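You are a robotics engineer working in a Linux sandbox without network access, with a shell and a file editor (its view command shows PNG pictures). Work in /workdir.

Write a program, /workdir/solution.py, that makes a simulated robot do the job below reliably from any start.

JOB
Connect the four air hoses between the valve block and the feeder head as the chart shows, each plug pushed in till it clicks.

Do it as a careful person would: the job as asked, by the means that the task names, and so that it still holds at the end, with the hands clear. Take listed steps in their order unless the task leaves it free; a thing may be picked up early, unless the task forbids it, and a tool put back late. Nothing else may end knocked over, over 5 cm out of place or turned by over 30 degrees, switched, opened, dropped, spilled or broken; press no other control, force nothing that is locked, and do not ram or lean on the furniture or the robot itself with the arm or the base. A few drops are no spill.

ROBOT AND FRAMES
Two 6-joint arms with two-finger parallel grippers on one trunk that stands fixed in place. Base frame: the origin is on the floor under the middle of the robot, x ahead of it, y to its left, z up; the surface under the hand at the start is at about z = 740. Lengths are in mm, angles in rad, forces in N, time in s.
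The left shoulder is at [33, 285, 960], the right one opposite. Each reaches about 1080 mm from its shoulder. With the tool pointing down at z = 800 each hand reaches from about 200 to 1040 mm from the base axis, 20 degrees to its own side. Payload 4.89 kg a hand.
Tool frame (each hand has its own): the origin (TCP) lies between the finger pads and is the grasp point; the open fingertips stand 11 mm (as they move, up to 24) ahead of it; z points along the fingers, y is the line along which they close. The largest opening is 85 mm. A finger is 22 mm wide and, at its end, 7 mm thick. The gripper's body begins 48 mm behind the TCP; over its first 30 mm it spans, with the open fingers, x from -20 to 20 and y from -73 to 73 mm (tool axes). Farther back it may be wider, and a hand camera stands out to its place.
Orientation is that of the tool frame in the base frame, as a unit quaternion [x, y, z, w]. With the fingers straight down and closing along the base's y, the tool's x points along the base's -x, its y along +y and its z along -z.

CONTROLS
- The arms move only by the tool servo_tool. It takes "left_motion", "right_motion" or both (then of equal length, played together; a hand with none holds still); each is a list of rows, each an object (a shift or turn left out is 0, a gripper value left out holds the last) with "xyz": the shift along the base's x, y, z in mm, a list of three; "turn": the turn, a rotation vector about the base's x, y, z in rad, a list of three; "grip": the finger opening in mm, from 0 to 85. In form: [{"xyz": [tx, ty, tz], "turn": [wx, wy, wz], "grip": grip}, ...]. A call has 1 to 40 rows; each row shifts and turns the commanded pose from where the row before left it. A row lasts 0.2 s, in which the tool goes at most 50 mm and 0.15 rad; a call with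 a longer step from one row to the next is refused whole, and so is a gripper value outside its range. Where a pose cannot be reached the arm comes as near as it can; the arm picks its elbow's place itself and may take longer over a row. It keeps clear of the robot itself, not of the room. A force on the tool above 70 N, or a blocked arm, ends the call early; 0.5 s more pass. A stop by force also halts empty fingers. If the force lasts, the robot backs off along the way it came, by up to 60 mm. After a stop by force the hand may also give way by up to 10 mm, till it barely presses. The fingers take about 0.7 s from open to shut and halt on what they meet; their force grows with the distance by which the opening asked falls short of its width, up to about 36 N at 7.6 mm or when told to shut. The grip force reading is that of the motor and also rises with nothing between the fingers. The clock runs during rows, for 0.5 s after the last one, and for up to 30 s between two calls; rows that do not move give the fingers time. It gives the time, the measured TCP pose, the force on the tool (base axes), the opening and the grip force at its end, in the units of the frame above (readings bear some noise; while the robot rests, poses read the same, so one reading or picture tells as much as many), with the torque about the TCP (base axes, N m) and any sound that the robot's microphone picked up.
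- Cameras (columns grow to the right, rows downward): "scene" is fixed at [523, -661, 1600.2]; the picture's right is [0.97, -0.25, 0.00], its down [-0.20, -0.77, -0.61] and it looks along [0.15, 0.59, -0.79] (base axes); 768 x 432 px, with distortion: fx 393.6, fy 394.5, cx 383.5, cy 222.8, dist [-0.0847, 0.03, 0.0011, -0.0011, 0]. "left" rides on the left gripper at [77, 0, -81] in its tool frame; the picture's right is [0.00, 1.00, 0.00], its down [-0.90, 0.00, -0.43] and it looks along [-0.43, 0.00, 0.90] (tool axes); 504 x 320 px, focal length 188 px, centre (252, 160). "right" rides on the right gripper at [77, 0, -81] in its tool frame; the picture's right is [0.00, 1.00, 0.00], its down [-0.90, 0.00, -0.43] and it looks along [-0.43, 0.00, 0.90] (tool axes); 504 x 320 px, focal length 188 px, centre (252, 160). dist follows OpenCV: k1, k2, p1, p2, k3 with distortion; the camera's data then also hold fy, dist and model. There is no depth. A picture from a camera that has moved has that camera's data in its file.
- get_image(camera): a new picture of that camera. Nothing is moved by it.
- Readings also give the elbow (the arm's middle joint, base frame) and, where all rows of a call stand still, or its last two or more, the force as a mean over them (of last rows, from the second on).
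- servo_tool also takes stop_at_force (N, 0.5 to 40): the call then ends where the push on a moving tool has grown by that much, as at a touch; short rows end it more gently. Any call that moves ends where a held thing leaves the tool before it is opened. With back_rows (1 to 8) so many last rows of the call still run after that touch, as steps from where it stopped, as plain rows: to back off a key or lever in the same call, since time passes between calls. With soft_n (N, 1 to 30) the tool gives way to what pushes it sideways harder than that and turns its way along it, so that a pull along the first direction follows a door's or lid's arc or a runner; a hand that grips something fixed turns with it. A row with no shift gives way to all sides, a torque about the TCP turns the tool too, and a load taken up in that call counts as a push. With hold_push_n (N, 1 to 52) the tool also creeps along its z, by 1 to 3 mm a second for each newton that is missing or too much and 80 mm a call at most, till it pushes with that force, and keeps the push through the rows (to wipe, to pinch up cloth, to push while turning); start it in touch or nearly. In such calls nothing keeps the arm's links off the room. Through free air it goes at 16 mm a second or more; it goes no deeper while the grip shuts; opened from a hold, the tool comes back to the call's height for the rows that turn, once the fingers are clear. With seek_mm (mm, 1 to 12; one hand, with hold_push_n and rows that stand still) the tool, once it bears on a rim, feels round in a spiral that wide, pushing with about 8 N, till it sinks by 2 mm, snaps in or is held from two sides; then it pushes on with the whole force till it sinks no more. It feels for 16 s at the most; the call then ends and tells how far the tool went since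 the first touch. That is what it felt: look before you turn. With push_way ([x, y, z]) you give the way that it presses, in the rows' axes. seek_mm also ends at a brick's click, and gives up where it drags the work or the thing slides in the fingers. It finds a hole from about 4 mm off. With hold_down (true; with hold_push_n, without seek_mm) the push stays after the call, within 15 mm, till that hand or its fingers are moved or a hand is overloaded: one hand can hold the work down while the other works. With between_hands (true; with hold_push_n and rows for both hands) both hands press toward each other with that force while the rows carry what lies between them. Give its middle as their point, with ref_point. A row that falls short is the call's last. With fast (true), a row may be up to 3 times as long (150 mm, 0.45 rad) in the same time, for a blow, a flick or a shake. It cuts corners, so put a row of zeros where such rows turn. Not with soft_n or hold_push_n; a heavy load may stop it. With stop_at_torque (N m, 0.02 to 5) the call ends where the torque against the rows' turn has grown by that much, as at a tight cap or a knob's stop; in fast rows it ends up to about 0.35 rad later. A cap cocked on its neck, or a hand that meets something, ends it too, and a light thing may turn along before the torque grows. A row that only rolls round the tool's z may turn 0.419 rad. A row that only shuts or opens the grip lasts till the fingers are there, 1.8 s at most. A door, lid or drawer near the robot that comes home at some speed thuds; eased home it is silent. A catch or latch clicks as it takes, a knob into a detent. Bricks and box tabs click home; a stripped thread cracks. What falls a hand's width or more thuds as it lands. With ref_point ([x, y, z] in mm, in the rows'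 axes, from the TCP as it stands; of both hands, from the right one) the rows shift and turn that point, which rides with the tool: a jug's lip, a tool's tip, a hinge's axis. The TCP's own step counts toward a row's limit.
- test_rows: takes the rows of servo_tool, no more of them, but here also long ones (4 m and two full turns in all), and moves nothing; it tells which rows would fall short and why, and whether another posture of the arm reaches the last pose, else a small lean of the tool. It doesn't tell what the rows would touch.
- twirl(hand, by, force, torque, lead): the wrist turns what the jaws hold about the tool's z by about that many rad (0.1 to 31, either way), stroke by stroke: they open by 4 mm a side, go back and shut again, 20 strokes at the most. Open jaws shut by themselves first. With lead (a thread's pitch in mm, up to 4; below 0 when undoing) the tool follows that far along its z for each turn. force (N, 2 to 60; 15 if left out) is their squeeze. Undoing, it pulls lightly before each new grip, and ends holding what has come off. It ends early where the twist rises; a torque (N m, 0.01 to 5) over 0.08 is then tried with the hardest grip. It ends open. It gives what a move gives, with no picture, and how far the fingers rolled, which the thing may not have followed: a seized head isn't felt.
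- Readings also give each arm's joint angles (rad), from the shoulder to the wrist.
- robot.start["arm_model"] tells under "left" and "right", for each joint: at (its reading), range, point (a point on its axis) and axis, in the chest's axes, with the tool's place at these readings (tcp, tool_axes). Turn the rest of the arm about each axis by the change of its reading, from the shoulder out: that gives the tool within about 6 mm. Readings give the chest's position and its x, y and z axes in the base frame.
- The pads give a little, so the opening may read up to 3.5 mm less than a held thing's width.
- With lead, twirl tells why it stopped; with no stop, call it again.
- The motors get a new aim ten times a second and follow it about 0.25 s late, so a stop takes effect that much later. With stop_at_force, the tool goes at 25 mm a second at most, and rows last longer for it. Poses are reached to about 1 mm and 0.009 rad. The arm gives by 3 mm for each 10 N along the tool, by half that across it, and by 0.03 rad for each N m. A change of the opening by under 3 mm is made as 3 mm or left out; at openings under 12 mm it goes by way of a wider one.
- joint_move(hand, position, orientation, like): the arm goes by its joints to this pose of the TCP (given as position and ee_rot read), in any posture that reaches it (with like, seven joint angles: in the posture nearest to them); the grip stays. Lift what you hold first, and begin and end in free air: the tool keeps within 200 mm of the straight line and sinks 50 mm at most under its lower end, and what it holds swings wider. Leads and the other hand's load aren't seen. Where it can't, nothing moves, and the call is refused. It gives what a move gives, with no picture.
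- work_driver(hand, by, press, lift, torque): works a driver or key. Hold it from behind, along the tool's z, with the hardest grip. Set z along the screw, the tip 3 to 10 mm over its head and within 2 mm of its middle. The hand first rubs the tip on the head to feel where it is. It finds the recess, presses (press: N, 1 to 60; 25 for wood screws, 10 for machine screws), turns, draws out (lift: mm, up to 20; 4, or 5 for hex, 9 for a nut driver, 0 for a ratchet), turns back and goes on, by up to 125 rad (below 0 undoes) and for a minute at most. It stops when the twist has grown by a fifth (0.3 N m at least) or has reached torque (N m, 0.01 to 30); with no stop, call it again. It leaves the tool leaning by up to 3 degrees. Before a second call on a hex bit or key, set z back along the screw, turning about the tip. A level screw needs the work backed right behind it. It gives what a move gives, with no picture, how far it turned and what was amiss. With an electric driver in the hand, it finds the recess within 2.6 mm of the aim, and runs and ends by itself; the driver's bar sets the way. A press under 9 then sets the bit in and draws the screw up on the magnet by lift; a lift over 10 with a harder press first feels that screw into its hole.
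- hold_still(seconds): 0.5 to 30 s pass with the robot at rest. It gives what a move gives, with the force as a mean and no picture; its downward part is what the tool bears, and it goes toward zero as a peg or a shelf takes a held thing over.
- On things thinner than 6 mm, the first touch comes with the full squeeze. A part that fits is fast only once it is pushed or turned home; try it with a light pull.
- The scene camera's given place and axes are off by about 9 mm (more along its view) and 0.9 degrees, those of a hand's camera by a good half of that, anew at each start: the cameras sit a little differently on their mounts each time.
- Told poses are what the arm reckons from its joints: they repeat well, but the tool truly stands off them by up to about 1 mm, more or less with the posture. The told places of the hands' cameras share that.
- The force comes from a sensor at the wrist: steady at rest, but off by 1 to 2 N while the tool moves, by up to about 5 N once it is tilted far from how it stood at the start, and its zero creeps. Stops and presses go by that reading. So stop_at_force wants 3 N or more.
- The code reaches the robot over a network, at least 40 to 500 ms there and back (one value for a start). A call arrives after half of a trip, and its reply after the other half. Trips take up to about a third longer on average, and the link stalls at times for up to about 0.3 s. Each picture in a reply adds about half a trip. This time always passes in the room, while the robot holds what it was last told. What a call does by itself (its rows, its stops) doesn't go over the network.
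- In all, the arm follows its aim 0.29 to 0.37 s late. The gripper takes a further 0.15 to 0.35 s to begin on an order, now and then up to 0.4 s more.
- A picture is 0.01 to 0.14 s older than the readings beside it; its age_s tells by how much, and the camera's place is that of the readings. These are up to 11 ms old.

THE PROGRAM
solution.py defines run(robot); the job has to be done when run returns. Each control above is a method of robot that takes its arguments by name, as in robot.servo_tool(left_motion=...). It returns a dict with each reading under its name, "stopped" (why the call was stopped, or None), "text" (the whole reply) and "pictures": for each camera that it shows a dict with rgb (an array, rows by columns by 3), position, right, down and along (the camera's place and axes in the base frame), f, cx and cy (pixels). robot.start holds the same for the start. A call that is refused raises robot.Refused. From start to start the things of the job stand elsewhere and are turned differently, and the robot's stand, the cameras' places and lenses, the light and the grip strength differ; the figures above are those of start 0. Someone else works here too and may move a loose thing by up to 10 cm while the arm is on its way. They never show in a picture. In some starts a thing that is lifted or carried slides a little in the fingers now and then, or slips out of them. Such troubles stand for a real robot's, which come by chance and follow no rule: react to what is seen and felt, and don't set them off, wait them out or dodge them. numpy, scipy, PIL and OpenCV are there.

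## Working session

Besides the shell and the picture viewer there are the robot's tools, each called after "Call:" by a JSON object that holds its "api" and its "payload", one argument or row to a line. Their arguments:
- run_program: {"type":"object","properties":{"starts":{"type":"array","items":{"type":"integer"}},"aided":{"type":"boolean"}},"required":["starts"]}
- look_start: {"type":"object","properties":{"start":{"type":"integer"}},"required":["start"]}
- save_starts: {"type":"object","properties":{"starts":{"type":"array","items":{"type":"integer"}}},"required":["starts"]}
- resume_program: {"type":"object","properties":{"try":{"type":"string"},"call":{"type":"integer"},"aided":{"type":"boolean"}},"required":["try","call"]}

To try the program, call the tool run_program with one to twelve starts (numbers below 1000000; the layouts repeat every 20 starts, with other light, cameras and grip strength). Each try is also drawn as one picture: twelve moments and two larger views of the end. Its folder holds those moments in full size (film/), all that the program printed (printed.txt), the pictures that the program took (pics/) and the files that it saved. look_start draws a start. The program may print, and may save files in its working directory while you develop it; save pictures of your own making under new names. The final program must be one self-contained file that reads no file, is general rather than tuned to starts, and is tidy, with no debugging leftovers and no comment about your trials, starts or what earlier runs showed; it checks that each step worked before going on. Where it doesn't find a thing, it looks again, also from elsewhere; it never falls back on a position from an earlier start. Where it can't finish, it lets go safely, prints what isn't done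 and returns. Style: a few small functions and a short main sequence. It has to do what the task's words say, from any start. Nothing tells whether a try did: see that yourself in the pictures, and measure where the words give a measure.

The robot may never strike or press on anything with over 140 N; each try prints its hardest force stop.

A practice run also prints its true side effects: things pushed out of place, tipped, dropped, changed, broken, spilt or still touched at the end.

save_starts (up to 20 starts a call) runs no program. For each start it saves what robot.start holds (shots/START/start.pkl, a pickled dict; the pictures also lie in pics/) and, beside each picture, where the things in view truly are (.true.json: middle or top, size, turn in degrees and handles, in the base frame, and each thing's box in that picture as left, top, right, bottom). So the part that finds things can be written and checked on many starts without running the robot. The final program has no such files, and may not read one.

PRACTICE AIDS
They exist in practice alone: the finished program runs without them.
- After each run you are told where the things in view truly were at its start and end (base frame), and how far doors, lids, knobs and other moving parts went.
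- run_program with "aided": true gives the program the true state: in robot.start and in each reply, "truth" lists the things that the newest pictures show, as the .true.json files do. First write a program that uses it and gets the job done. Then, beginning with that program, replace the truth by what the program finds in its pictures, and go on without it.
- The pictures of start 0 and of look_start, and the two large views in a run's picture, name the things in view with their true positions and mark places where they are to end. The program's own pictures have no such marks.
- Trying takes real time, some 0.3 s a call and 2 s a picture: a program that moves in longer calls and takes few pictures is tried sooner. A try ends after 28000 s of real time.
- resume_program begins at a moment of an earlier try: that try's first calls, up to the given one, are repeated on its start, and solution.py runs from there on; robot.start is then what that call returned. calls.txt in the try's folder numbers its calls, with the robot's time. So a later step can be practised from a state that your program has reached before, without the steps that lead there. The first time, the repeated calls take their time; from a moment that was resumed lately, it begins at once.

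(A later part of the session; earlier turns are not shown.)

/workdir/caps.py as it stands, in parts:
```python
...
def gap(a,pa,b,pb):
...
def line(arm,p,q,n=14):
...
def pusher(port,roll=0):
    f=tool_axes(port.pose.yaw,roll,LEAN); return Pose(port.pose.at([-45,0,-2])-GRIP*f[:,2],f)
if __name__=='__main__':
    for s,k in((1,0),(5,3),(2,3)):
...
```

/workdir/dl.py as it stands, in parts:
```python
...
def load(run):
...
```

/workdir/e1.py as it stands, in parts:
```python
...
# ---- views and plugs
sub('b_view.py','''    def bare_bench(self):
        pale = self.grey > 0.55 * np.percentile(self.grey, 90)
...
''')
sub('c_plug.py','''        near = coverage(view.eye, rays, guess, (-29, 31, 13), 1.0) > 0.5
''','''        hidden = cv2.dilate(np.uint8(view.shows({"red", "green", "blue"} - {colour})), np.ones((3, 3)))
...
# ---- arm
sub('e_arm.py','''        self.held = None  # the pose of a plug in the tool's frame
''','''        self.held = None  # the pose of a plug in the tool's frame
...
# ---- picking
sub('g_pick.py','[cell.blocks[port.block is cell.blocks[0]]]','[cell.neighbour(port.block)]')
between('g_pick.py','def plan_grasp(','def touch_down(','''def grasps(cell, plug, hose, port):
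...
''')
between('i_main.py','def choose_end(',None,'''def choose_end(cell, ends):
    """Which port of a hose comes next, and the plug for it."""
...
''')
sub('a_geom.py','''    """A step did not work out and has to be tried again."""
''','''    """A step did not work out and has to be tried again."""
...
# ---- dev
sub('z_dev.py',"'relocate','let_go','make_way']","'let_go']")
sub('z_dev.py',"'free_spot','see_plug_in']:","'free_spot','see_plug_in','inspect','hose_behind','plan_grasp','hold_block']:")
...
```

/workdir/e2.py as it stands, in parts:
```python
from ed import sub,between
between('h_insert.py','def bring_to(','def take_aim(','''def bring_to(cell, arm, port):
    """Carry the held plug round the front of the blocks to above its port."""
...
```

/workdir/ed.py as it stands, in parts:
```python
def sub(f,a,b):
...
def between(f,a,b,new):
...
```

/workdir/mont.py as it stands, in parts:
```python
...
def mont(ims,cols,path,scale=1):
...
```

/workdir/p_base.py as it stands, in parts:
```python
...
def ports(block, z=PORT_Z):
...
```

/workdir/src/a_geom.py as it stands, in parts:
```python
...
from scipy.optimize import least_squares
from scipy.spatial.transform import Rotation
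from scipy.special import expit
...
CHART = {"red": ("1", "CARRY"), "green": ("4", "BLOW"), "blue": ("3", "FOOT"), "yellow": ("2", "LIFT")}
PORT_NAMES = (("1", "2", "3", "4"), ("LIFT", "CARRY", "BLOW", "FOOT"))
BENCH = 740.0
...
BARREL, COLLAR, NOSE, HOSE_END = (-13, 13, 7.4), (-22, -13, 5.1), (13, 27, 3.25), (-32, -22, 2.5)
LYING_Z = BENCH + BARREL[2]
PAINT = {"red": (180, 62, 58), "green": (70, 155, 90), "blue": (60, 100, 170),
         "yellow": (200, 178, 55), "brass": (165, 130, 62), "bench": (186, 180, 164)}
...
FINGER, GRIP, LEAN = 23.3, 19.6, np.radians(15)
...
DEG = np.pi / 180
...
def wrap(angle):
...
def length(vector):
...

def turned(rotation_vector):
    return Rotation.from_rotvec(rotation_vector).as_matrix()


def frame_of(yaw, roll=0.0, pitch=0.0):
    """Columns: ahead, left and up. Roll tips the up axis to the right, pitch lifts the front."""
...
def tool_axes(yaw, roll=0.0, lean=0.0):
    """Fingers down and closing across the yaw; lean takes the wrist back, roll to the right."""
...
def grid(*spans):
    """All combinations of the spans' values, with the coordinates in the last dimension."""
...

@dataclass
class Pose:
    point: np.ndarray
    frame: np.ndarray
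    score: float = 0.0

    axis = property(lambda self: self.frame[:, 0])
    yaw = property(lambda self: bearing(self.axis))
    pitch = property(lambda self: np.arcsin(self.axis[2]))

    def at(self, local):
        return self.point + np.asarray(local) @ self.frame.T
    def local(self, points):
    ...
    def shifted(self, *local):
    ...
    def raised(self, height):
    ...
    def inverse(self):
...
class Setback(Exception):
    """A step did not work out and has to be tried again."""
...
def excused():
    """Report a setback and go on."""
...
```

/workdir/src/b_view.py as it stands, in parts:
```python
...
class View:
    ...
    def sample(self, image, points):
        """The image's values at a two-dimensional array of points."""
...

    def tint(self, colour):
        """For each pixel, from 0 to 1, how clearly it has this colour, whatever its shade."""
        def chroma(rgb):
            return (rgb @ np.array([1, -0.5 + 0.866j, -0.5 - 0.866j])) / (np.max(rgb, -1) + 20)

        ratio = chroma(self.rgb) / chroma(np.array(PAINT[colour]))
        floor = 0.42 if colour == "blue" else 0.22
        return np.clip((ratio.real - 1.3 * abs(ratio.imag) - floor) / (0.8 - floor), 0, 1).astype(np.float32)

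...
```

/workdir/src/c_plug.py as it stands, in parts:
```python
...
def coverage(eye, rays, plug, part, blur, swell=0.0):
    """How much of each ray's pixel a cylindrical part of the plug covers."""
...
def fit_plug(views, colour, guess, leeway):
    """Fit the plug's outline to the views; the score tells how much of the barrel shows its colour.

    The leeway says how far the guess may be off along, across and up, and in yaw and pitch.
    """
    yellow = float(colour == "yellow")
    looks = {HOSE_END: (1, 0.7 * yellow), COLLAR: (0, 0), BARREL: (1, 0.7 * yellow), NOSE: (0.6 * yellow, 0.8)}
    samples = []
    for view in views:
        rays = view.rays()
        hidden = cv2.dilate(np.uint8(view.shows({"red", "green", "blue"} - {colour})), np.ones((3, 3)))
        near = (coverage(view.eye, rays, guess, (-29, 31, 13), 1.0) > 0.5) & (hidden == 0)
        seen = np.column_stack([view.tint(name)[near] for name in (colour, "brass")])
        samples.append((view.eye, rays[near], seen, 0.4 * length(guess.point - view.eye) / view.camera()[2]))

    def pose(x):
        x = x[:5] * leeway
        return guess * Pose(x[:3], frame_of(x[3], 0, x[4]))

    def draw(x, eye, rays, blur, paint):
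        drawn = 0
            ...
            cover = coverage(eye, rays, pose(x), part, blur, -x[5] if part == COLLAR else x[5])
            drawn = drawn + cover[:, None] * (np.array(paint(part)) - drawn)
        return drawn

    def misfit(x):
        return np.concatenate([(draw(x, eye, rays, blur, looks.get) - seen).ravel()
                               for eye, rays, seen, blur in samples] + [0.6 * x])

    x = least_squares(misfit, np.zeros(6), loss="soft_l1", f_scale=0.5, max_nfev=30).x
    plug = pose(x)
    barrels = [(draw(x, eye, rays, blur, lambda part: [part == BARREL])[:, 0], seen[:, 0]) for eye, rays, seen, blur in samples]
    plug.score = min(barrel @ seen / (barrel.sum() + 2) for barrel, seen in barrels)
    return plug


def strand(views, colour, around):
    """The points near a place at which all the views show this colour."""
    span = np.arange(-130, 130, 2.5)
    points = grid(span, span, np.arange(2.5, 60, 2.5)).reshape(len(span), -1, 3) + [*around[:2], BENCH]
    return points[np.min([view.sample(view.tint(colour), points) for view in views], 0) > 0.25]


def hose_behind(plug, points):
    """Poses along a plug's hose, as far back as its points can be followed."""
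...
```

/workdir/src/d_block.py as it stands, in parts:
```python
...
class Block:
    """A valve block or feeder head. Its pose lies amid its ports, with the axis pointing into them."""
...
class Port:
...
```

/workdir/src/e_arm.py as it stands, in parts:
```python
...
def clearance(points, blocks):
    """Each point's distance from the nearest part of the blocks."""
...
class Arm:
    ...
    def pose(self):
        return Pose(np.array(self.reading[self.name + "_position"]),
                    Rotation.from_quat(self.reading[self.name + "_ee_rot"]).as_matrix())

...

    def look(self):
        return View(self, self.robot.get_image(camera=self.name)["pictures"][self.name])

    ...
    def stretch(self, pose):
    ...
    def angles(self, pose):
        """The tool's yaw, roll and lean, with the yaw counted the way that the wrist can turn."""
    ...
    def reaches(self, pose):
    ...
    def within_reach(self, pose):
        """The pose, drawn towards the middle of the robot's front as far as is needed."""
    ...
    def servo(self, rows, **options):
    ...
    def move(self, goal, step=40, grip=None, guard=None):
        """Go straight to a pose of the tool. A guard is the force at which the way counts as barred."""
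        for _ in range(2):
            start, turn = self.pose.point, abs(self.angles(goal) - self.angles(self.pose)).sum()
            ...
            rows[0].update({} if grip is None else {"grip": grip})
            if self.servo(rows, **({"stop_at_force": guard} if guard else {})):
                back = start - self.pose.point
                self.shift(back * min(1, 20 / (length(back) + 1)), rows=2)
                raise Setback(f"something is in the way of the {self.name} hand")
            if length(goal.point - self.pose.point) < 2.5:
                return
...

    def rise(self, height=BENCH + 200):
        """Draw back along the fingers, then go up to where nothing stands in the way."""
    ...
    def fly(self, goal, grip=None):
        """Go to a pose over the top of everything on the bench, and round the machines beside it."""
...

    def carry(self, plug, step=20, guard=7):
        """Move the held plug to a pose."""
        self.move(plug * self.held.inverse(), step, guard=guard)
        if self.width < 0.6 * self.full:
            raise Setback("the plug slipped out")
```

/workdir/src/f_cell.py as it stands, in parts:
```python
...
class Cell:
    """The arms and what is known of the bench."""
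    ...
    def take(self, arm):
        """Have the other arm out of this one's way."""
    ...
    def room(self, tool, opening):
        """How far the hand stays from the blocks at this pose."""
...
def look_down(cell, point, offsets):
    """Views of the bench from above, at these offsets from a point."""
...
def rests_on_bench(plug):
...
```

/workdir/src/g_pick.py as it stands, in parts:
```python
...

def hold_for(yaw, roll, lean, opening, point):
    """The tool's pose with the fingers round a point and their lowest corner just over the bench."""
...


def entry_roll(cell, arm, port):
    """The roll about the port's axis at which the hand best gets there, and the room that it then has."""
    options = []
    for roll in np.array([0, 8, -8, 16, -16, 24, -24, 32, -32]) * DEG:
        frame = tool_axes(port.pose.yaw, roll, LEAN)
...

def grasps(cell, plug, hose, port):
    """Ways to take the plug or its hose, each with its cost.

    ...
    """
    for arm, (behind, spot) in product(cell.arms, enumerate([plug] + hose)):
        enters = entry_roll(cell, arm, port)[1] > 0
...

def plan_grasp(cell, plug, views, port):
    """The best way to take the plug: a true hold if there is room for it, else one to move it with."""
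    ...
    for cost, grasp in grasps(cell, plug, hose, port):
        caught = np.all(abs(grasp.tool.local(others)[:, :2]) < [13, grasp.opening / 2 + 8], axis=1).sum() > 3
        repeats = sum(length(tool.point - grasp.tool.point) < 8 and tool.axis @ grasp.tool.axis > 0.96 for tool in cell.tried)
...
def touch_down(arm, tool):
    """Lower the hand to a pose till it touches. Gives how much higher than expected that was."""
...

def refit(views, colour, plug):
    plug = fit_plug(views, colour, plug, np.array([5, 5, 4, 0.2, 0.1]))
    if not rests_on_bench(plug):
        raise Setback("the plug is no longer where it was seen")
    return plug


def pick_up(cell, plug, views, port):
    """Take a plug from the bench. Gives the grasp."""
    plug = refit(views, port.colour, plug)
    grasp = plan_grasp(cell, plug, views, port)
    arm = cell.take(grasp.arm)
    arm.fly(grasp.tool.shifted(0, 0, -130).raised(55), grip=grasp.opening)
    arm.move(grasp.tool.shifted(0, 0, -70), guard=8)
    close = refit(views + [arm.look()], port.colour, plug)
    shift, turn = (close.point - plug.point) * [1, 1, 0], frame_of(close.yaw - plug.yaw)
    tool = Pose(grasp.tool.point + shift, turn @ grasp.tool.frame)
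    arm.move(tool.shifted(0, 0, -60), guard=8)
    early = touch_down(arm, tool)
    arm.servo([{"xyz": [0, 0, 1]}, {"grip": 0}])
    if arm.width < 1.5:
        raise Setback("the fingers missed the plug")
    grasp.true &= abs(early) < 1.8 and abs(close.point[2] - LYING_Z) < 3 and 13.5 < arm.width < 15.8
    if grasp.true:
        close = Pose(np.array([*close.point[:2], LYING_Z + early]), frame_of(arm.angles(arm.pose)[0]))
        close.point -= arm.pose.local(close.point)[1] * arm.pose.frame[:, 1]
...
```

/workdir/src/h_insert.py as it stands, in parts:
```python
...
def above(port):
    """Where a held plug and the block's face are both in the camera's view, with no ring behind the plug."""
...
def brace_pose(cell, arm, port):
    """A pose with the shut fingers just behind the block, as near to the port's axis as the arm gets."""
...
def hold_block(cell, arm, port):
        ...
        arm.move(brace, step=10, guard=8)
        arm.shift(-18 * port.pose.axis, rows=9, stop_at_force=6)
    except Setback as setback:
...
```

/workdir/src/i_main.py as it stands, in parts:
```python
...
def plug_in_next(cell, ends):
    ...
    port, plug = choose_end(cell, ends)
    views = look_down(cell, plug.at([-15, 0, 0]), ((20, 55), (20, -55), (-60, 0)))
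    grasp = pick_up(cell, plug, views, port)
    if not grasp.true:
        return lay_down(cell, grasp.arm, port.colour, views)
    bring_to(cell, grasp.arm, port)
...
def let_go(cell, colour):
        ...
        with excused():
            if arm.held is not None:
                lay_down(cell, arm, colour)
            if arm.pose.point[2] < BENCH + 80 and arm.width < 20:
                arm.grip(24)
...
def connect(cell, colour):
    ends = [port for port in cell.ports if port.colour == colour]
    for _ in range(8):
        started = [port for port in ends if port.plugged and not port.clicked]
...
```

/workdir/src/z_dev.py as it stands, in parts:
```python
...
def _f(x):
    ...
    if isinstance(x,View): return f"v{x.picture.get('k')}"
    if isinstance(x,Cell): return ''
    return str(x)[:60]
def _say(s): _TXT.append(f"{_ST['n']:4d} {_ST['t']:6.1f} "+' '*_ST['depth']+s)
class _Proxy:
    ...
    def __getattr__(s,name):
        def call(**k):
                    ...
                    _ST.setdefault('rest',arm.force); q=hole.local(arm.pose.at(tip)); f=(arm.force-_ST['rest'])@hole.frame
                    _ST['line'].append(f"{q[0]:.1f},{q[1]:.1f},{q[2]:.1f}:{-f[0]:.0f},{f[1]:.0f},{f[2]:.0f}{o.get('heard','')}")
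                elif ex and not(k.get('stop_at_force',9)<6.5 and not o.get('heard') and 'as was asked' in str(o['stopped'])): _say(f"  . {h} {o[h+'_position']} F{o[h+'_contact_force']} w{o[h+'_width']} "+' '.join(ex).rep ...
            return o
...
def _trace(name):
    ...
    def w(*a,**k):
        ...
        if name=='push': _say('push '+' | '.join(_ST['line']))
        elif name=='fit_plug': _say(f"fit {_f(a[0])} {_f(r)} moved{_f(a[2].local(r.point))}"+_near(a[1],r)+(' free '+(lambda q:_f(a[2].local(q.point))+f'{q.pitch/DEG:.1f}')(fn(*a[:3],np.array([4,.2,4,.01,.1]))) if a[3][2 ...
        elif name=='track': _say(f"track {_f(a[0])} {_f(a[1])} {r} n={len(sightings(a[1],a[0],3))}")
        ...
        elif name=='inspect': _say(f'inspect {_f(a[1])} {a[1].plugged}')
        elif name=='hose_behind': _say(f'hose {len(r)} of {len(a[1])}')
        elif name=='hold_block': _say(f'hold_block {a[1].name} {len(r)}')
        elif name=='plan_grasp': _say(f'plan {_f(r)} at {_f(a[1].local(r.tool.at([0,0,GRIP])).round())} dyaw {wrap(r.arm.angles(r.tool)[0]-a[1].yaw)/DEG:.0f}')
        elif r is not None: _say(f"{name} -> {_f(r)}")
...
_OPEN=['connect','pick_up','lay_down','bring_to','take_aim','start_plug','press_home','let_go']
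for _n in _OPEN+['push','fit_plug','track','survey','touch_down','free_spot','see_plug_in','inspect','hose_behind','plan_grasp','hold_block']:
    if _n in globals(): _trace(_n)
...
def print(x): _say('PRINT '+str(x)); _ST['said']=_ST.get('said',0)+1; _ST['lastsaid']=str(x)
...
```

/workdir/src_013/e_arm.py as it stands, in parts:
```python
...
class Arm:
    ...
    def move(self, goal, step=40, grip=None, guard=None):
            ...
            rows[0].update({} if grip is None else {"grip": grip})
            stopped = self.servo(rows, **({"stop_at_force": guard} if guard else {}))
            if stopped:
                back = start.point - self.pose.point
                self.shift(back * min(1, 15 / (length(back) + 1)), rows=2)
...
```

View /workdir/v/m.png

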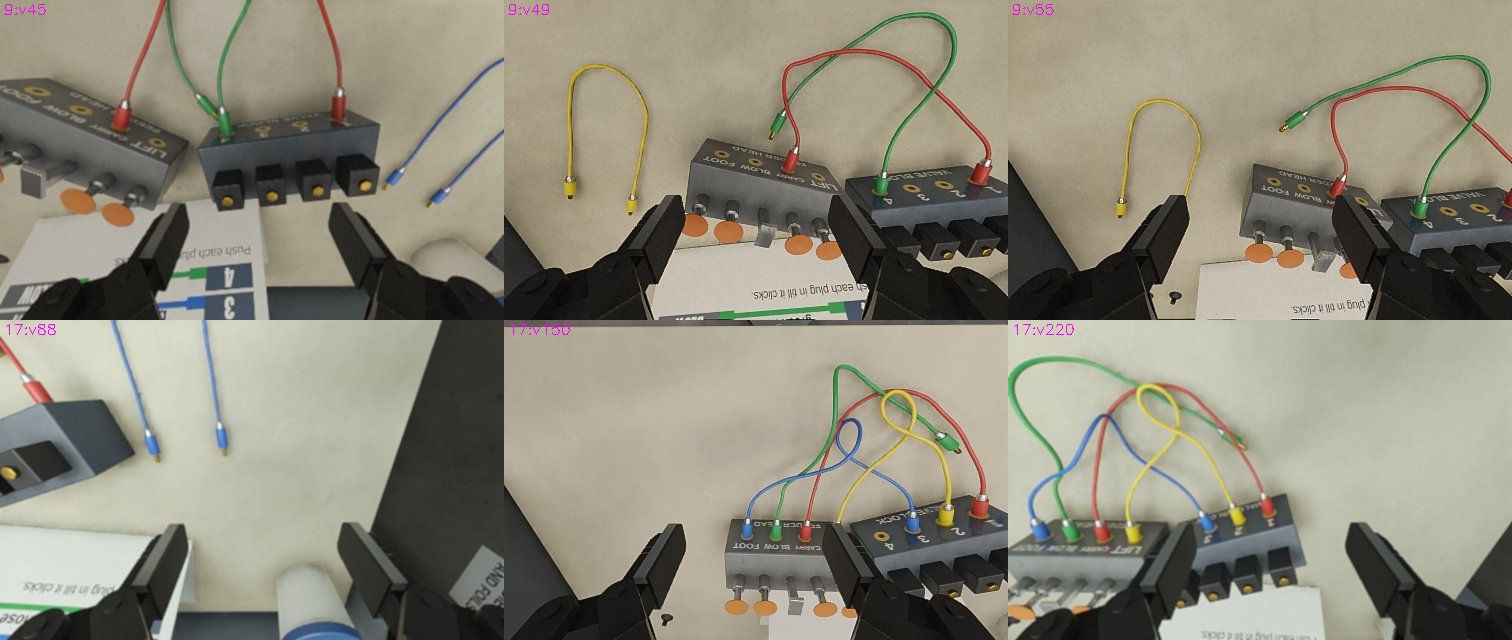

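```bash
cd /workdir && grep -B3 -A1 'limit' runs/014_start17/trace.txt | cut -c1-420 | head; grep -n ' push ' runs/014_start17/trace.txt | awk '{print $2, NF}' | tr '\n' ';'; python3 tr.py runs/014_start17 303 430 | grep push | cut -c1-200
cat > t9.py <<'EOF'
from dl import *
ims=[]
for run,ks,col in (('17',(31,32,33),'green'),('17',(84,85,86),'green'),('9',(45,46,47),'green'),('6',(53,54,55),'blue')):
    L,V,C=load('runs/014_start'+run); vs=[V[k] for k in ks]; c=np.mean([v.eye for v in vs],0)+[90,0,0]
    for dil in (0,1):
        im=np.full((390,390,3),255,np.uint8)
        for name in CHART:
            span=np.arange(-130,130,2.5); pts=grid(span,span,np.arange(2.5,60,2.5)).reshape(len(span),-1,3)+[*c[:2],BENCH]
            T=[v.tint(name) for v in vs]
            if dil: T=[cv2.dilate(t,np.uint8([[0,1,0],[1,1,1],[0,1,0]])) for t in T]
            P=pts[np.min([v.sample(t,pts) for v,t in zip(vs,T)],0)>0.25]
            for p in P[np.argsort(P[:,2])]: cv2.circle(im,(int(195+1.5*(p[1]-c[1])),int(195+1.5*(p[0]-c[0]))),1,tuple(int(min(255,q*(0.6+(p[2]-740)/50))) for q in PAINT[name]),-1)
        ims.append(im)
mont(ims,4,'v/m.png',0.9)
EOF
python3 t9.py
```

```text
73 37;119 33;316 21;327 19;339 21;350 19;362 21;373 19;392 35;428 41;505 33;551 35;600 35;647 35;316   push 0.2:1,0,1 1.8:0,0,0 1.9:4,0,1 1.9:8,0,1 1.9:13,0,1 1.9:1,0,0
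327   push 0.7:0,0,-1 1.5:2,0,-1 1.6:8,-2,1 1.6:13,-1,1 1.1:1,-1,0
339   push 0.5:0,-1,0 1.9:0,-1,0 2.0:4,-1,0 2.0:8,-1,1 1.9:12,-1,1 2.2:2,0,1
350   push 0.7:0,0,0 1.8:3,-1,-1 1.8:7,-2,0 1.7:12,-1,1 1.7:1,-1,0
362   push 0.4:0,0,-1 1.3:0,0,-1 1.8:4,0,-1 1.7:8,0,0 1.7:12,0,1 1.8:1,0,0
373   push 0.2:0,0,0 1.3:0,0,0 1.8:5,0,0 1.7:9,0,1 1.8:1,0,0
392   push 0.5:1,0,0 1.9:1,0,0 3.3:0,0,0 4.1:3,1,-2 5.2:4,-1,-1 6.4:6,0,-1 6.8:9,0,-1 7.8:10,-2,-1 9.2:10,0,0 9.2:14,0,2 9.4:17,0,1 9.6:21,-1,1 9.7:1,1,-1
428   push 4.6:0,0,0 5.1:3,0,0 5.6:7,-1,3 6.3:8,-1,1 6.9:10,-1,1 7.2:15,-1,2 7.3:17,1,3 7.3:19,-1,1 7.4:23,-1,2 7.6:31,0,4 10.9:38,-3,13 11.6:4,1,2 11.8:7,0,1 12.0:9,0,2 13.0:11,0,2 13.2:15,0,3 13.3:1
```

View /workdir/v/m.png

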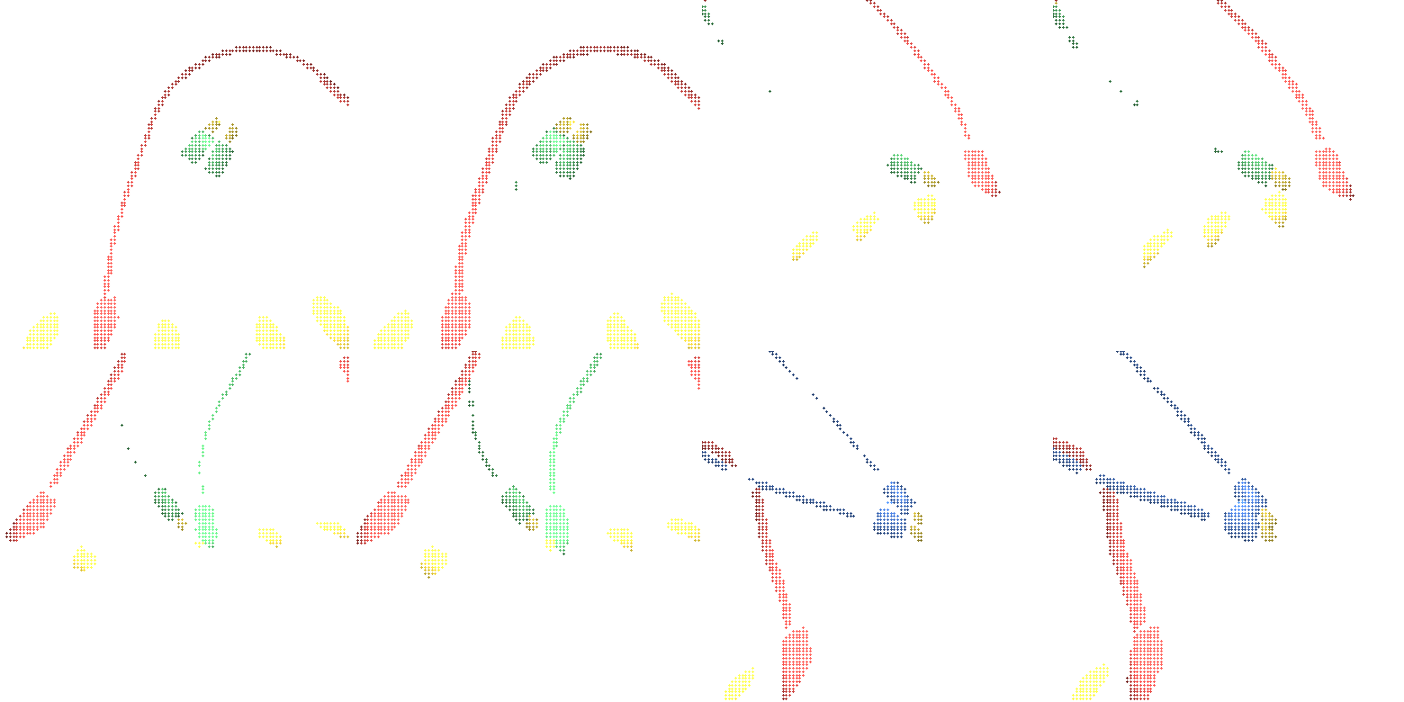

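```bash
cd /workdir && cat > t10.py <<'EOF'
from dl import *
def chroma(rgb): return (rgb @ np.array([1, -0.5 + 0.866j, -0.5 - 0.866j])) / (np.max(rgb, -1) + 20)
ims=[]
for run,k in (('17',84),('17',150),('9',49),('6',53)):
    L,V,C=load('runs/014_start'+run); v=V[k]
    b=chroma(np.array(PAINT['bench'])); 
    for base in (0,b):
        im=np.zeros((320,504,3),np.uint8)
        for name in CHART:
            r=(chroma(v.rgb)-base)/(chroma(np.array(PAINT[name]))-base); t=r.real-1.3*abs(r.imag)
            fl={'blue':0.42}.get(name,0.22)
            im[t>(fl+0.145 if base==0 else {'blue':0.5,'green':0.18}.get(name,0.25))]=PAINT[name]
        ims.append(im[:230,120:490])
mont(ims,4,'v/m.png',1)
EOF
python3 t10.py
```

```text
(no output)
```

View /workdir/v/m.png

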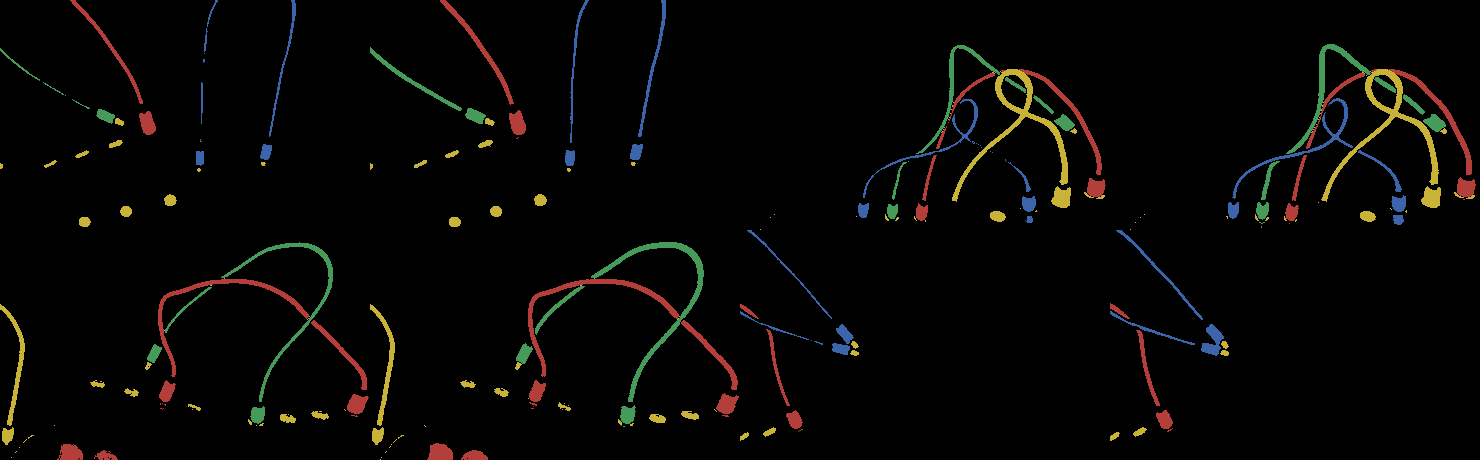

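```bash
cd /workdir && cat > e3.py <<'EOF'
from ed import sub,between
between('b_view.py','    def tint(',None,'''    def likeness(self, colour, base):
        """For each pixel, how far its colour has gone from a base colour to this one, whatever its shade."""
        def chroma(rgb):
            return (rgb @ np.array([1, -0.5 + 0.866j, -0.5 - 0.866j])) / (np.max(rgb, -1) + 20)

        ratio = (chroma(self.rgb) - chroma(np.array(base))) / (chroma(np.array(PAINT[colour])) - chroma(np.array(base)))
        return np.float32(ratio.real - 1.3 * abs(ratio.imag))

    def tint(self, colour):
        """For each pixel, from 0 to 1, how clearly it has this colour."""
        floor = 0.42 if colour == "blue" else 0.22
        return np.clip((self.likeness(colour, (0, 0, 0)) - floor) / (0.8 - floor), 0, 1)

    def shows(self, colour):
        """The pixels that have this colour, even if only a thin hose on the bench gives it to them."""
        return np.float32(self.likeness(colour, PAINT["bench"]) > (0.47 if colour == "blue" else 0.25))


''')
sub('c_plug.py','''        hidden = cv2.dilate(np.uint8(view.shows({"red", "green", "blue"} - {colour})), np.ones((3, 3)))
        near = (coverage(view.eye, rays, guess, (-29, 31, 13), 1.0) > 0.5) & (hidden == 0)
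''','''        hidden = cv2.dilate(sum(view.shows(name) for name in CHART if name != colour), np.ones((3, 3))) > 0
        near = (coverage(view.eye, rays, guess, (-29, 31, 13), 1.0) > 0.5) & ~hidden
        near |= coverage(view.eye, rays, guess, (14, 31, 7), 1.0) > 0.5
''')
between('c_plug.py','    x = least_squares(misfit, np.zeros(6)','def strand(','''    def score(eye, rays, seen, blur):
        barrel, doubt = draw(fitted, eye, rays, blur, lambda part: [part == BARREL])[:, 0], 12 / blur ** 2
        return (barrel @ seen[:, 0] + 0.55 * doubt) / (barrel.sum() + doubt)

    fitted = least_squares(misfit, np.zeros(6), loss="soft_l1", f_scale=0.5, max_nfev=30).x
    plug = pose(fitted)
    plug.score = min(score(*sample) for sample in samples)
    return plug


''')
sub('c_plug.py',"view.sample(view.tint(colour), points) for view in views], 0) > 0.25]","view.sample(view.shows(colour), points) for view in views], 0) > 0.3]")
sub('a_geom.py',"from scipy.spatial.transform","from scipy.spatial import cKDTree\nfrom scipy.spatial.transform")
sub('a_geom.py',"def turned(",'''def distance_on_plan(points, others):
    """Each point's distance from the nearest of the others, seen from above."""
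    return cKDTree(np.reshape(others, (-1, 3))[:, :2]).query(points[..., :2])[0]


def turned(''')
sub('e_arm.py','''            if self.servo(rows, **({"stop_at_force": guard} if guard else {})):
''','''            stopped = self.servo(rows, **({"stop_at_force": guard} if guard else {}))
            if stopped:
''')
sub('e_arm.py','''f"something is in the way of the {self.name} hand"''','''stopped''')
sub('e_arm.py','''        if self.width < 0.6 * self.full:''','''        if not self.holding:''')
sub('e_arm.py','''
    def look(self):''','''    holding = property(lambda self: self.held is not None and self.width > 0.6 * self.full)

    def look(self):''')
sub('e_arm.py','step=20, guard=7','step=20, guard=6')
sub('g_pick.py','''@dataclass
class Grasp:''','''@dataclass
class Study:
    """A loose plug as seen from close by."""
    plug: Pose
    hose: list  # poses along its hose
    others: np.ndarray  # points of all other plugs and hose near it
    views: list


@dataclass
class Grasp:''')
between('g_pick.py','def refit(','def pick_up(','')
sub('g_pick.py','def hold_for(','''def refit(views, colour, plug):
    plug = fit_plug(views, colour, plug, np.array([5, 5, 4, 0.2, 0.1]))
    if not rests_on_bench(plug):
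        raise Setback("the plug is no longer where it was seen")
    return plug


def study_plug(cell, plug, colour):
    views = look_down(cell, plug.at([-15, 0, 0]), ((20, 55), (20, -55), (-60, 0)))
    clouds = {name: strand(views, name, plug.point) for name in CHART}

    def right_way_round(plug):
        return min(len(hose_behind(plug, clouds[colour])), 3) + 2 * np.any(length(clouds["yellow"] - plug.at([22, 0, 0])) < 4)

    plug = refit(views, colour, max(plug, plug * Pose(np.zeros(3), frame_of(np.pi)), key=right_way_round))
    hose = hose_behind(plug, clouds[colour])
    spine = [plug.at([along, 0, 0]) for along in range(-28, 28, 4)] + [spot.point for spot in hose]
    # Brass counts as yellow, so the nose is left out of that cloud.
    for name, own, reach, height in ((colour, spine, 13.5, 42), ("yellow", plug.at([20, 0, 0]), 10, 28)):
        clouds[name] = clouds[name][(distance_on_plan(clouds[name], own) > reach) | (clouds[name][:, 2] > BENCH + height)]
    others = np.vstack(list(clouds.values()))
    return Study(plug, hose, others[clearance(others, cell.blocks) > 0], views)


def hold_for(''')
sub('g_pick.py','def grasps(cell, plug, hose, port):','def grasps(cell, study, port):')
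sub('g_pick.py','enumerate([plug] + hose)','enumerate([study.plug] + study.hose)')
between('g_pick.py','def plan_grasp(','    options = []\n    for cost','''def plan_grasp(cell, study, port):
    """The best way to take the plug: a true hold if there is room for it, else one to move it with."""
''')
sub('g_pick.py','grasps(cell, plug, hose, port):\n        caught','grasps(cell, study, port):\n        caught')
sub('g_pick.py','grasp.tool.local(others)','grasp.tool.local(study.others)')
between('g_pick.py','def pick_up(',None,'''def pick_up(cell, study, port):
    """Take a plug from the bench. Gives the grasp."""
    grasp = plan_grasp(cell, study, port)
    arm = cell.take(grasp.arm)
    arm.fly(grasp.tool.shifted(0, 0, -130).raised(55), grip=grasp.opening)
    arm.move(grasp.tool.shifted(0, 0, -70), guard=8)
    plug = refit(study.views + [arm.look()], port.colour, study.plug)
    shift, turn = (plug.point - study.plug.point) * [1, 1, 0], frame_of(plug.yaw - study.plug.yaw)
    tool = Pose(grasp.tool.point + shift, turn @ grasp.tool.frame)
    arm.move(tool.shifted(0, 0, -60), guard=8)
    early = touch_down(arm, tool)
    arm.servo([{"xyz": [0, 0, 1]}, {"grip": 0}])
    if arm.width < 1.5:
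        raise Setback("the fingers missed the plug")
    pitch = plug.pitch if abs(plug.pitch) > 4 * DEG else 0.0
    height = LYING_Z + BARREL[1] * abs(np.sin(pitch))
    grasp.true &= abs(early) < 1.8 and abs(plug.point[2] - height) < 3 and pitch < LEAN and 13.5 < arm.width < 15.8
    if grasp.true:
        plug = Pose(np.array([*plug.point[:2], height + early]), frame_of(arm.angles(arm.pose)[0], 0, pitch))
        plug.point -= arm.pose.local(plug.point)[1] * arm.pose.frame[:, 1]
    arm.held, arm.full = arm.pose.inverse() * plug, arm.width
    return grasp


def free_spot(cell, arm, colour, others):
    """A place near the held plug where it can be taken with a true hold, with no hose across the way there."""
    plug = arm.pose * arm.held
    ways = grid(*2 * [np.arange(-120, 121, 8)], [0]).reshape(-1, 3)
    spots = ways + [*plug.point[:2], LYING_Z]
    cost = np.maximum(length(ways), 60 - length(ways)) + 5 * np.maximum(70 - clearance(spots, cell.blocks), 0)
    cost += 5 * np.maximum(cell.front + 70 - spots[:, 0], 0) + 8 * np.maximum(32 - distance_on_plan(spots, others), 0)
    passed = distance_on_plan(arm.pose.point + np.linspace(0.2, 1, 12)[:, None, None] * ways, others[others[:, 2] > BENCH + 12])
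    cost += 150 * (passed.min(0) < 14)
    for port in cell.ports:
        if port.colour == colour and port.plugged:
            span, side = port.pose.local(spots), np.sign(port.pose.local(plug.point)[1])
            cost += 5 * np.maximum(length(span) - 360, 0) + np.maximum(90 - side * span[:, 1], 0)
    for way in ways[np.argsort(cost)[:200]]:
        tools = [Pose(arm.pose.point + share * way, arm.pose.frame) for share in (0.3, 0.6, 1)]
        if arm.reaches(tools[-1]) and min(cell.room(tool, 15) for tool in tools) > 0:
            return Pose(plug.point + way, plug.frame)
    return plug


def lay_down(cell, arm, colour, others=np.zeros((0, 3))):
    """Put the held plug down at a free place, or where its way there is barred."""
    with excused():
        if arm.pose.point[2] < BENCH + 35:
            arm.carry((arm.pose * arm.held).raised(10))
        arm.carry(free_spot(cell, arm, colour, others), guard=4.5)
    cell.last_seen[colour] = [arm.pose.point]
    if arm.holding:
        arm.shift([0, 0, BENCH + 15 - arm.pose.point[2]], rows=20, stop_at_force=4)
    arm.servo([{"xyz": [0, 0, 2]}, {"grip": max(arm.width + 10, 26)}])
    arm.held = None
    arm.rise()


''')
sub('i_main.py','''    views = look_down(cell, plug.at([-15, 0, 0]), ((20, 55), (20, -55), (-60, 0)))
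    grasp = pick_up(cell, plug, views, port)
''','''    study = study_plug(cell, plug, port.colour)
    grasp = pick_up(cell, study, port)
''')
sub('i_main.py','port.colour, views)','port.colour, study.others)')
sub('i_main.py','for _ in range(8):','for _ in range(14):')
sub('i_main.py','''            if arm.held is not None:
                lay_down(cell, arm, colour)
''','''            if arm.holding:
                lay_down(cell, arm, colour)
            arm.held = None
''')
sub('z_dev.py',"        elif name=='hose_behind': _say(f'hose {len(r)} of {len(a[1])}')\n","")
sub('z_dev.py',"'hose_behind',","")
sub('z_dev.py',"{_f(a[1].local(r.tool.at([0,0,GRIP])).round())} dyaw {wrap(r.arm.angles(r.tool)[0]-a[1].yaw)/DEG:.0f}","{_f(a[1].plug.local(r.tool.at([0,0,GRIP])).round())} dyaw {wrap(r.arm.angles(r.tool)[0]-a[1].plug.yaw)/DEG:.0f} hose{len(a[1].hose)}")
sub('z_dev.py',"    if isinstance(x,Cell): return ''","    if isinstance(x,(Cell,Study)): return ''")
sub('z_dev.py',"k.get('stop_at_force',9)<6.5 and","k.get('stop_at_force',9) in(4,5) and")
sub('z_dev.py',"+(' free '+(lambda q:_f(a[2].local(q.point))+f'{q.pitch/DEG:.1f}')(fn(*a[:3],np.array([4,.2,4,.01,.1]))) if a[3][2]<1 else ''))",")")
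sub('z_dev.py',"{o.get('heard','')}\")","{o.get('heard','')}{'STOP' if o['stopped'] else ''}\")")
sub('h_insert.py','rows=9, stop_at_force=6','rows=9, stop_at_force=5')
EOF
python3 e3.py && ./build.sh && cat > t8.py <<'EOF'
from caps import *
import dl,time
def setup(run):
    L,V,C=load('runs/'+run); s=int(run.split('start')[1])
    c=Cell(R); c.blocks=[Block(p) for p,f in C['blocks']]; c.front=380; c.middle=0
    for b,(p,f) in zip(c.blocks,C['blocks']): b.face=f
    c.ports=[Port(name, colour, block, names.index(name)) for colour, pair in CHART.items() for name, block, names in zip(pair, c.blocks, PORT_NAMES)]
    return L,V,c
if __name__=='__main__':
  for run,ks,col,g,pi,pl in (('17',(31,32,33),'green',(521,47.5,141),2,([0],[1])),('17',(84,85,86),'green',(605,174,68),2,([0],[1,2])),('17',(220,221,222),'green',(520,182,60),2,([0,1,2],[0,1,2,3])),('9',(45,46,47),'green',(592,101.6,-138),3,([0,3],[1])),('6',(53,54,55),'blue',(671.6,319.5,73),4,([0,3],[1,2]))):
    L,V,c=setup('014_start'+run); vs=[V[k] for k in ks]; dl.look_down=lambda *a:vs
    for b,q in zip(c.blocks,pl): b.plugged=set(q)
    t=time.time(); st=study_plug(c,Pose(np.array([*g[:2],LYING_Z]),frame_of(g[2]*DEG)),col); p=st.plug
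    print(run,p.point,round(p.yaw/DEG),round(p.pitch/DEG),round(p.score,2),[(q['centre'],q['tilt']) for q in L[ks[0]]['truth'] if q['name']==col+' plug'],len(st.hose),len(st.others))
    g=plan_grasp(c,st,c.ports[pi]); print('   ',g.arm.name,g.arm.angles(g.tool)/DEG,p.local(g.tool.at([0,0,GRIP])),g.true,round(time.time()-t,1))
    a=g.arm; tl=g.tool.raised(11); a.reading=dict(a.reading); a.reading[a.name+'_position']=tl.point; a.reading[a.name+'_ee_rot']=Rotation.from_matrix(tl.frame).as_quat(); a.held=g.tool.inverse()*p
    print('    spot',free_spot(c,a,col,st.others).point, free_spot(c,a,col,np.zeros((0,3))).point)
  L,V,c=setup('014_start5')
  for a,k in zip(c.arms,([647.25, 721.52],[647.25, -473.27])): a.corner=np.array(k)
  port=c.ports[7]; l,r=c.arms; br=brace_pose(c,r,port); home=Pose(np.array([370,-460,1060.]),tool_axes(0)); up=br.raised(130).shifted(0,0,-60)
  print([(int(gap(r,r.within_reach(p),l,pusher(port))[0]),r.reaches(p),int(r.stretch(p))) for p in line(r,home,up,6)],r.stretch(br))
EOF
python3 t8.py
```

```text
1198 solution.py
17 [520.8  47.9 749.9] 142 -10 0.73 [([519.0, 49.0, 749.0], 80), ([527.0, 66.0, 748.0], 90)] 3 3268
    left [-44.3   0.   -0. ] [-33.3   1.2 -11.1] False 1.2
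    spot [536.8  31.9 760.9] [544.8  31.9 760.9]
17 [605.4 173.9 748.5] 69 14 0.75 [([651.0, -67.0, 788.0], 90), ([607.0, 177.0, 749.0], 98)] 7 1425
    left [58.7  0.  30. ] [-2.5  0.5  1.8] False 1.4
    spot [573.4 141.9 759.5] [573.4 141.9 759.5]Traceback (most recent call last):
  File "/workdir/t8.py", line 13, in <module>
    t=time.time(); st=study_plug(c,Pose(np.array([*g[:2],LYING_Z]),frame_of(g[2]*DEG)),col); p=st.plug
                      ~~~~~~~~~~^^^^^^^^^^^^^^^^^^^^^^^^^^^^^^^^^^^^^^^^^^^^^^^^^^^^^^^^^^^
  File "<string>", line 743, in study_plug
  File "<string>", line 732, in refit
dl.Setback: the plug is no longer where it was seen
```

```bash
cd /workdir && ls && wc -l src/*.py && cat t8.py && cat build.sh
```

```text
ba1.py
build.sh
caps.py
caps2.py
common.py
devlib.py
dl.py
e1.py
e2.py
e3.py
ed.py
ends.py
exp1.py
exp2.py
exp3.py
exp4.py
exp5.py
exp6.py
exp7.py
exp8.py
lay.py
m1.py
m2.py
m3.py
m4.py
mont.py
p_base.py
p_dev.py
pics
pr.py
rooms.py
runs
sh2.py
shots
solution.py
src
src_013
start0
t1.py
t10.py
t2.py
t3.py
t4.py
t5.py
t6.py
t7.py
t8.py
t9.py
tr.py
v
  125 src/a_geom.py
   52 src/b_view.py
  109 src/c_plug.py
  135 src/d_block.py
  145 src/e_arm.py
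  143 src/f_cell.py
  166 src/g_pick.py
  167 src/h_insert.py
   83 src/i_main.py
   73 src/z_dev.py
 1198 total
from caps import *
import dl,time
def setup(run):
    L,V,C=load('runs/'+run); s=int(run.split('start')[1])
    c=Cell(R); c.blocks=[Block(p) for p,f in C['blocks']]; c.front=380; c.middle=0
    for b,(p,f) in zip(c.blocks,C['blocks']): b.face=f
    c.ports=[Port(name, colour, block, names.index(name)) for colour, pair in CHART.items() for name, block, names in zip(pair, c.blocks, PORT_NAMES)]
    return L,V,c
if __name__=='__main__':
  for run,ks,col,g,pi,pl in (('17',(31,32,33),'green',(521,47.5,141),2,([0],[1])),('17',(84,85,86),'green',(605,174,68),2,([0],[1,2])),('17',(220,221,222),'green',(520,182,60),2,([0,1,2],[0,1,2,3])),('9',(45,46,47),'green',(592,101.6,-138),3,([0,3],[1])),('6',(53,54,55),'blue',(671.6,319.5,73),4,([0,3],[1,2]))):
    L,V,c=setup('014_start'+run); vs=[V[k] for k in ks]; dl.look_down=lambda *a:vs
    for b,q in zip(c.blocks,pl): b.plugged=set(q)
    t=time.time(); st=study_plug(c,Pose(np.array([*g[:2],LYING_Z]),frame_of(g[2]*DEG)),col); p=st.plug
    print(run,p.point,round(p.yaw/DEG),round(p.pitch/DEG),round(p.score,2),[(q['centre'],q['tilt']) for q in L[ks[0]]['truth'] if q['name']==col+' plug'],len(st.hose),len(st.others))
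    g=plan_grasp(c,st,c.ports[pi]); print('   ',g.arm.name,g.arm.angles(g.tool)/DEG,p.local(g.tool.at([0,0,GRIP])),g.true,round(time.time()-t,1))
    a=g.arm; tl=g.tool.raised(11); a.reading=dict(a.reading); a.reading[a.name+'_position']=tl.point; a.reading[a.name+'_ee_rot']=Rotation.from_matrix(tl.frame).as_quat(); a.held=g.tool.inverse()*p
    print('    spot',free_spot(c,a,col,st.others).point, free_spot(c,a,col,np.zeros((0,3))).point)
  L,V,c=setup('014_start5')
  for a,k in zip(c.arms,([647.25, 721.52],[647.25, -473.27])): a.corner=np.array(k)
  port=c.ports[7]; l,r=c.arms; br=brace_pose(c,r,port); home=Pose(np.array([370,-460,1060.]),tool_axes(0)); up=br.raised(130).shifted(0,0,-60)
  print([(int(gap(r,r.within_reach(p),l,pusher(port))[0]),r.reaches(p),int(r.stretch(p))) for p in line(r,home,up,6)],r.stretch(br))
#!/bin/sh
cd /workdir
if [ "$1" = final ]; then cat src/[a-y]_*.py > solution.py; else cat src/[a-z]_*.py > solution.py; fi
python3 -c "import solution" && wc -l solution.py
```

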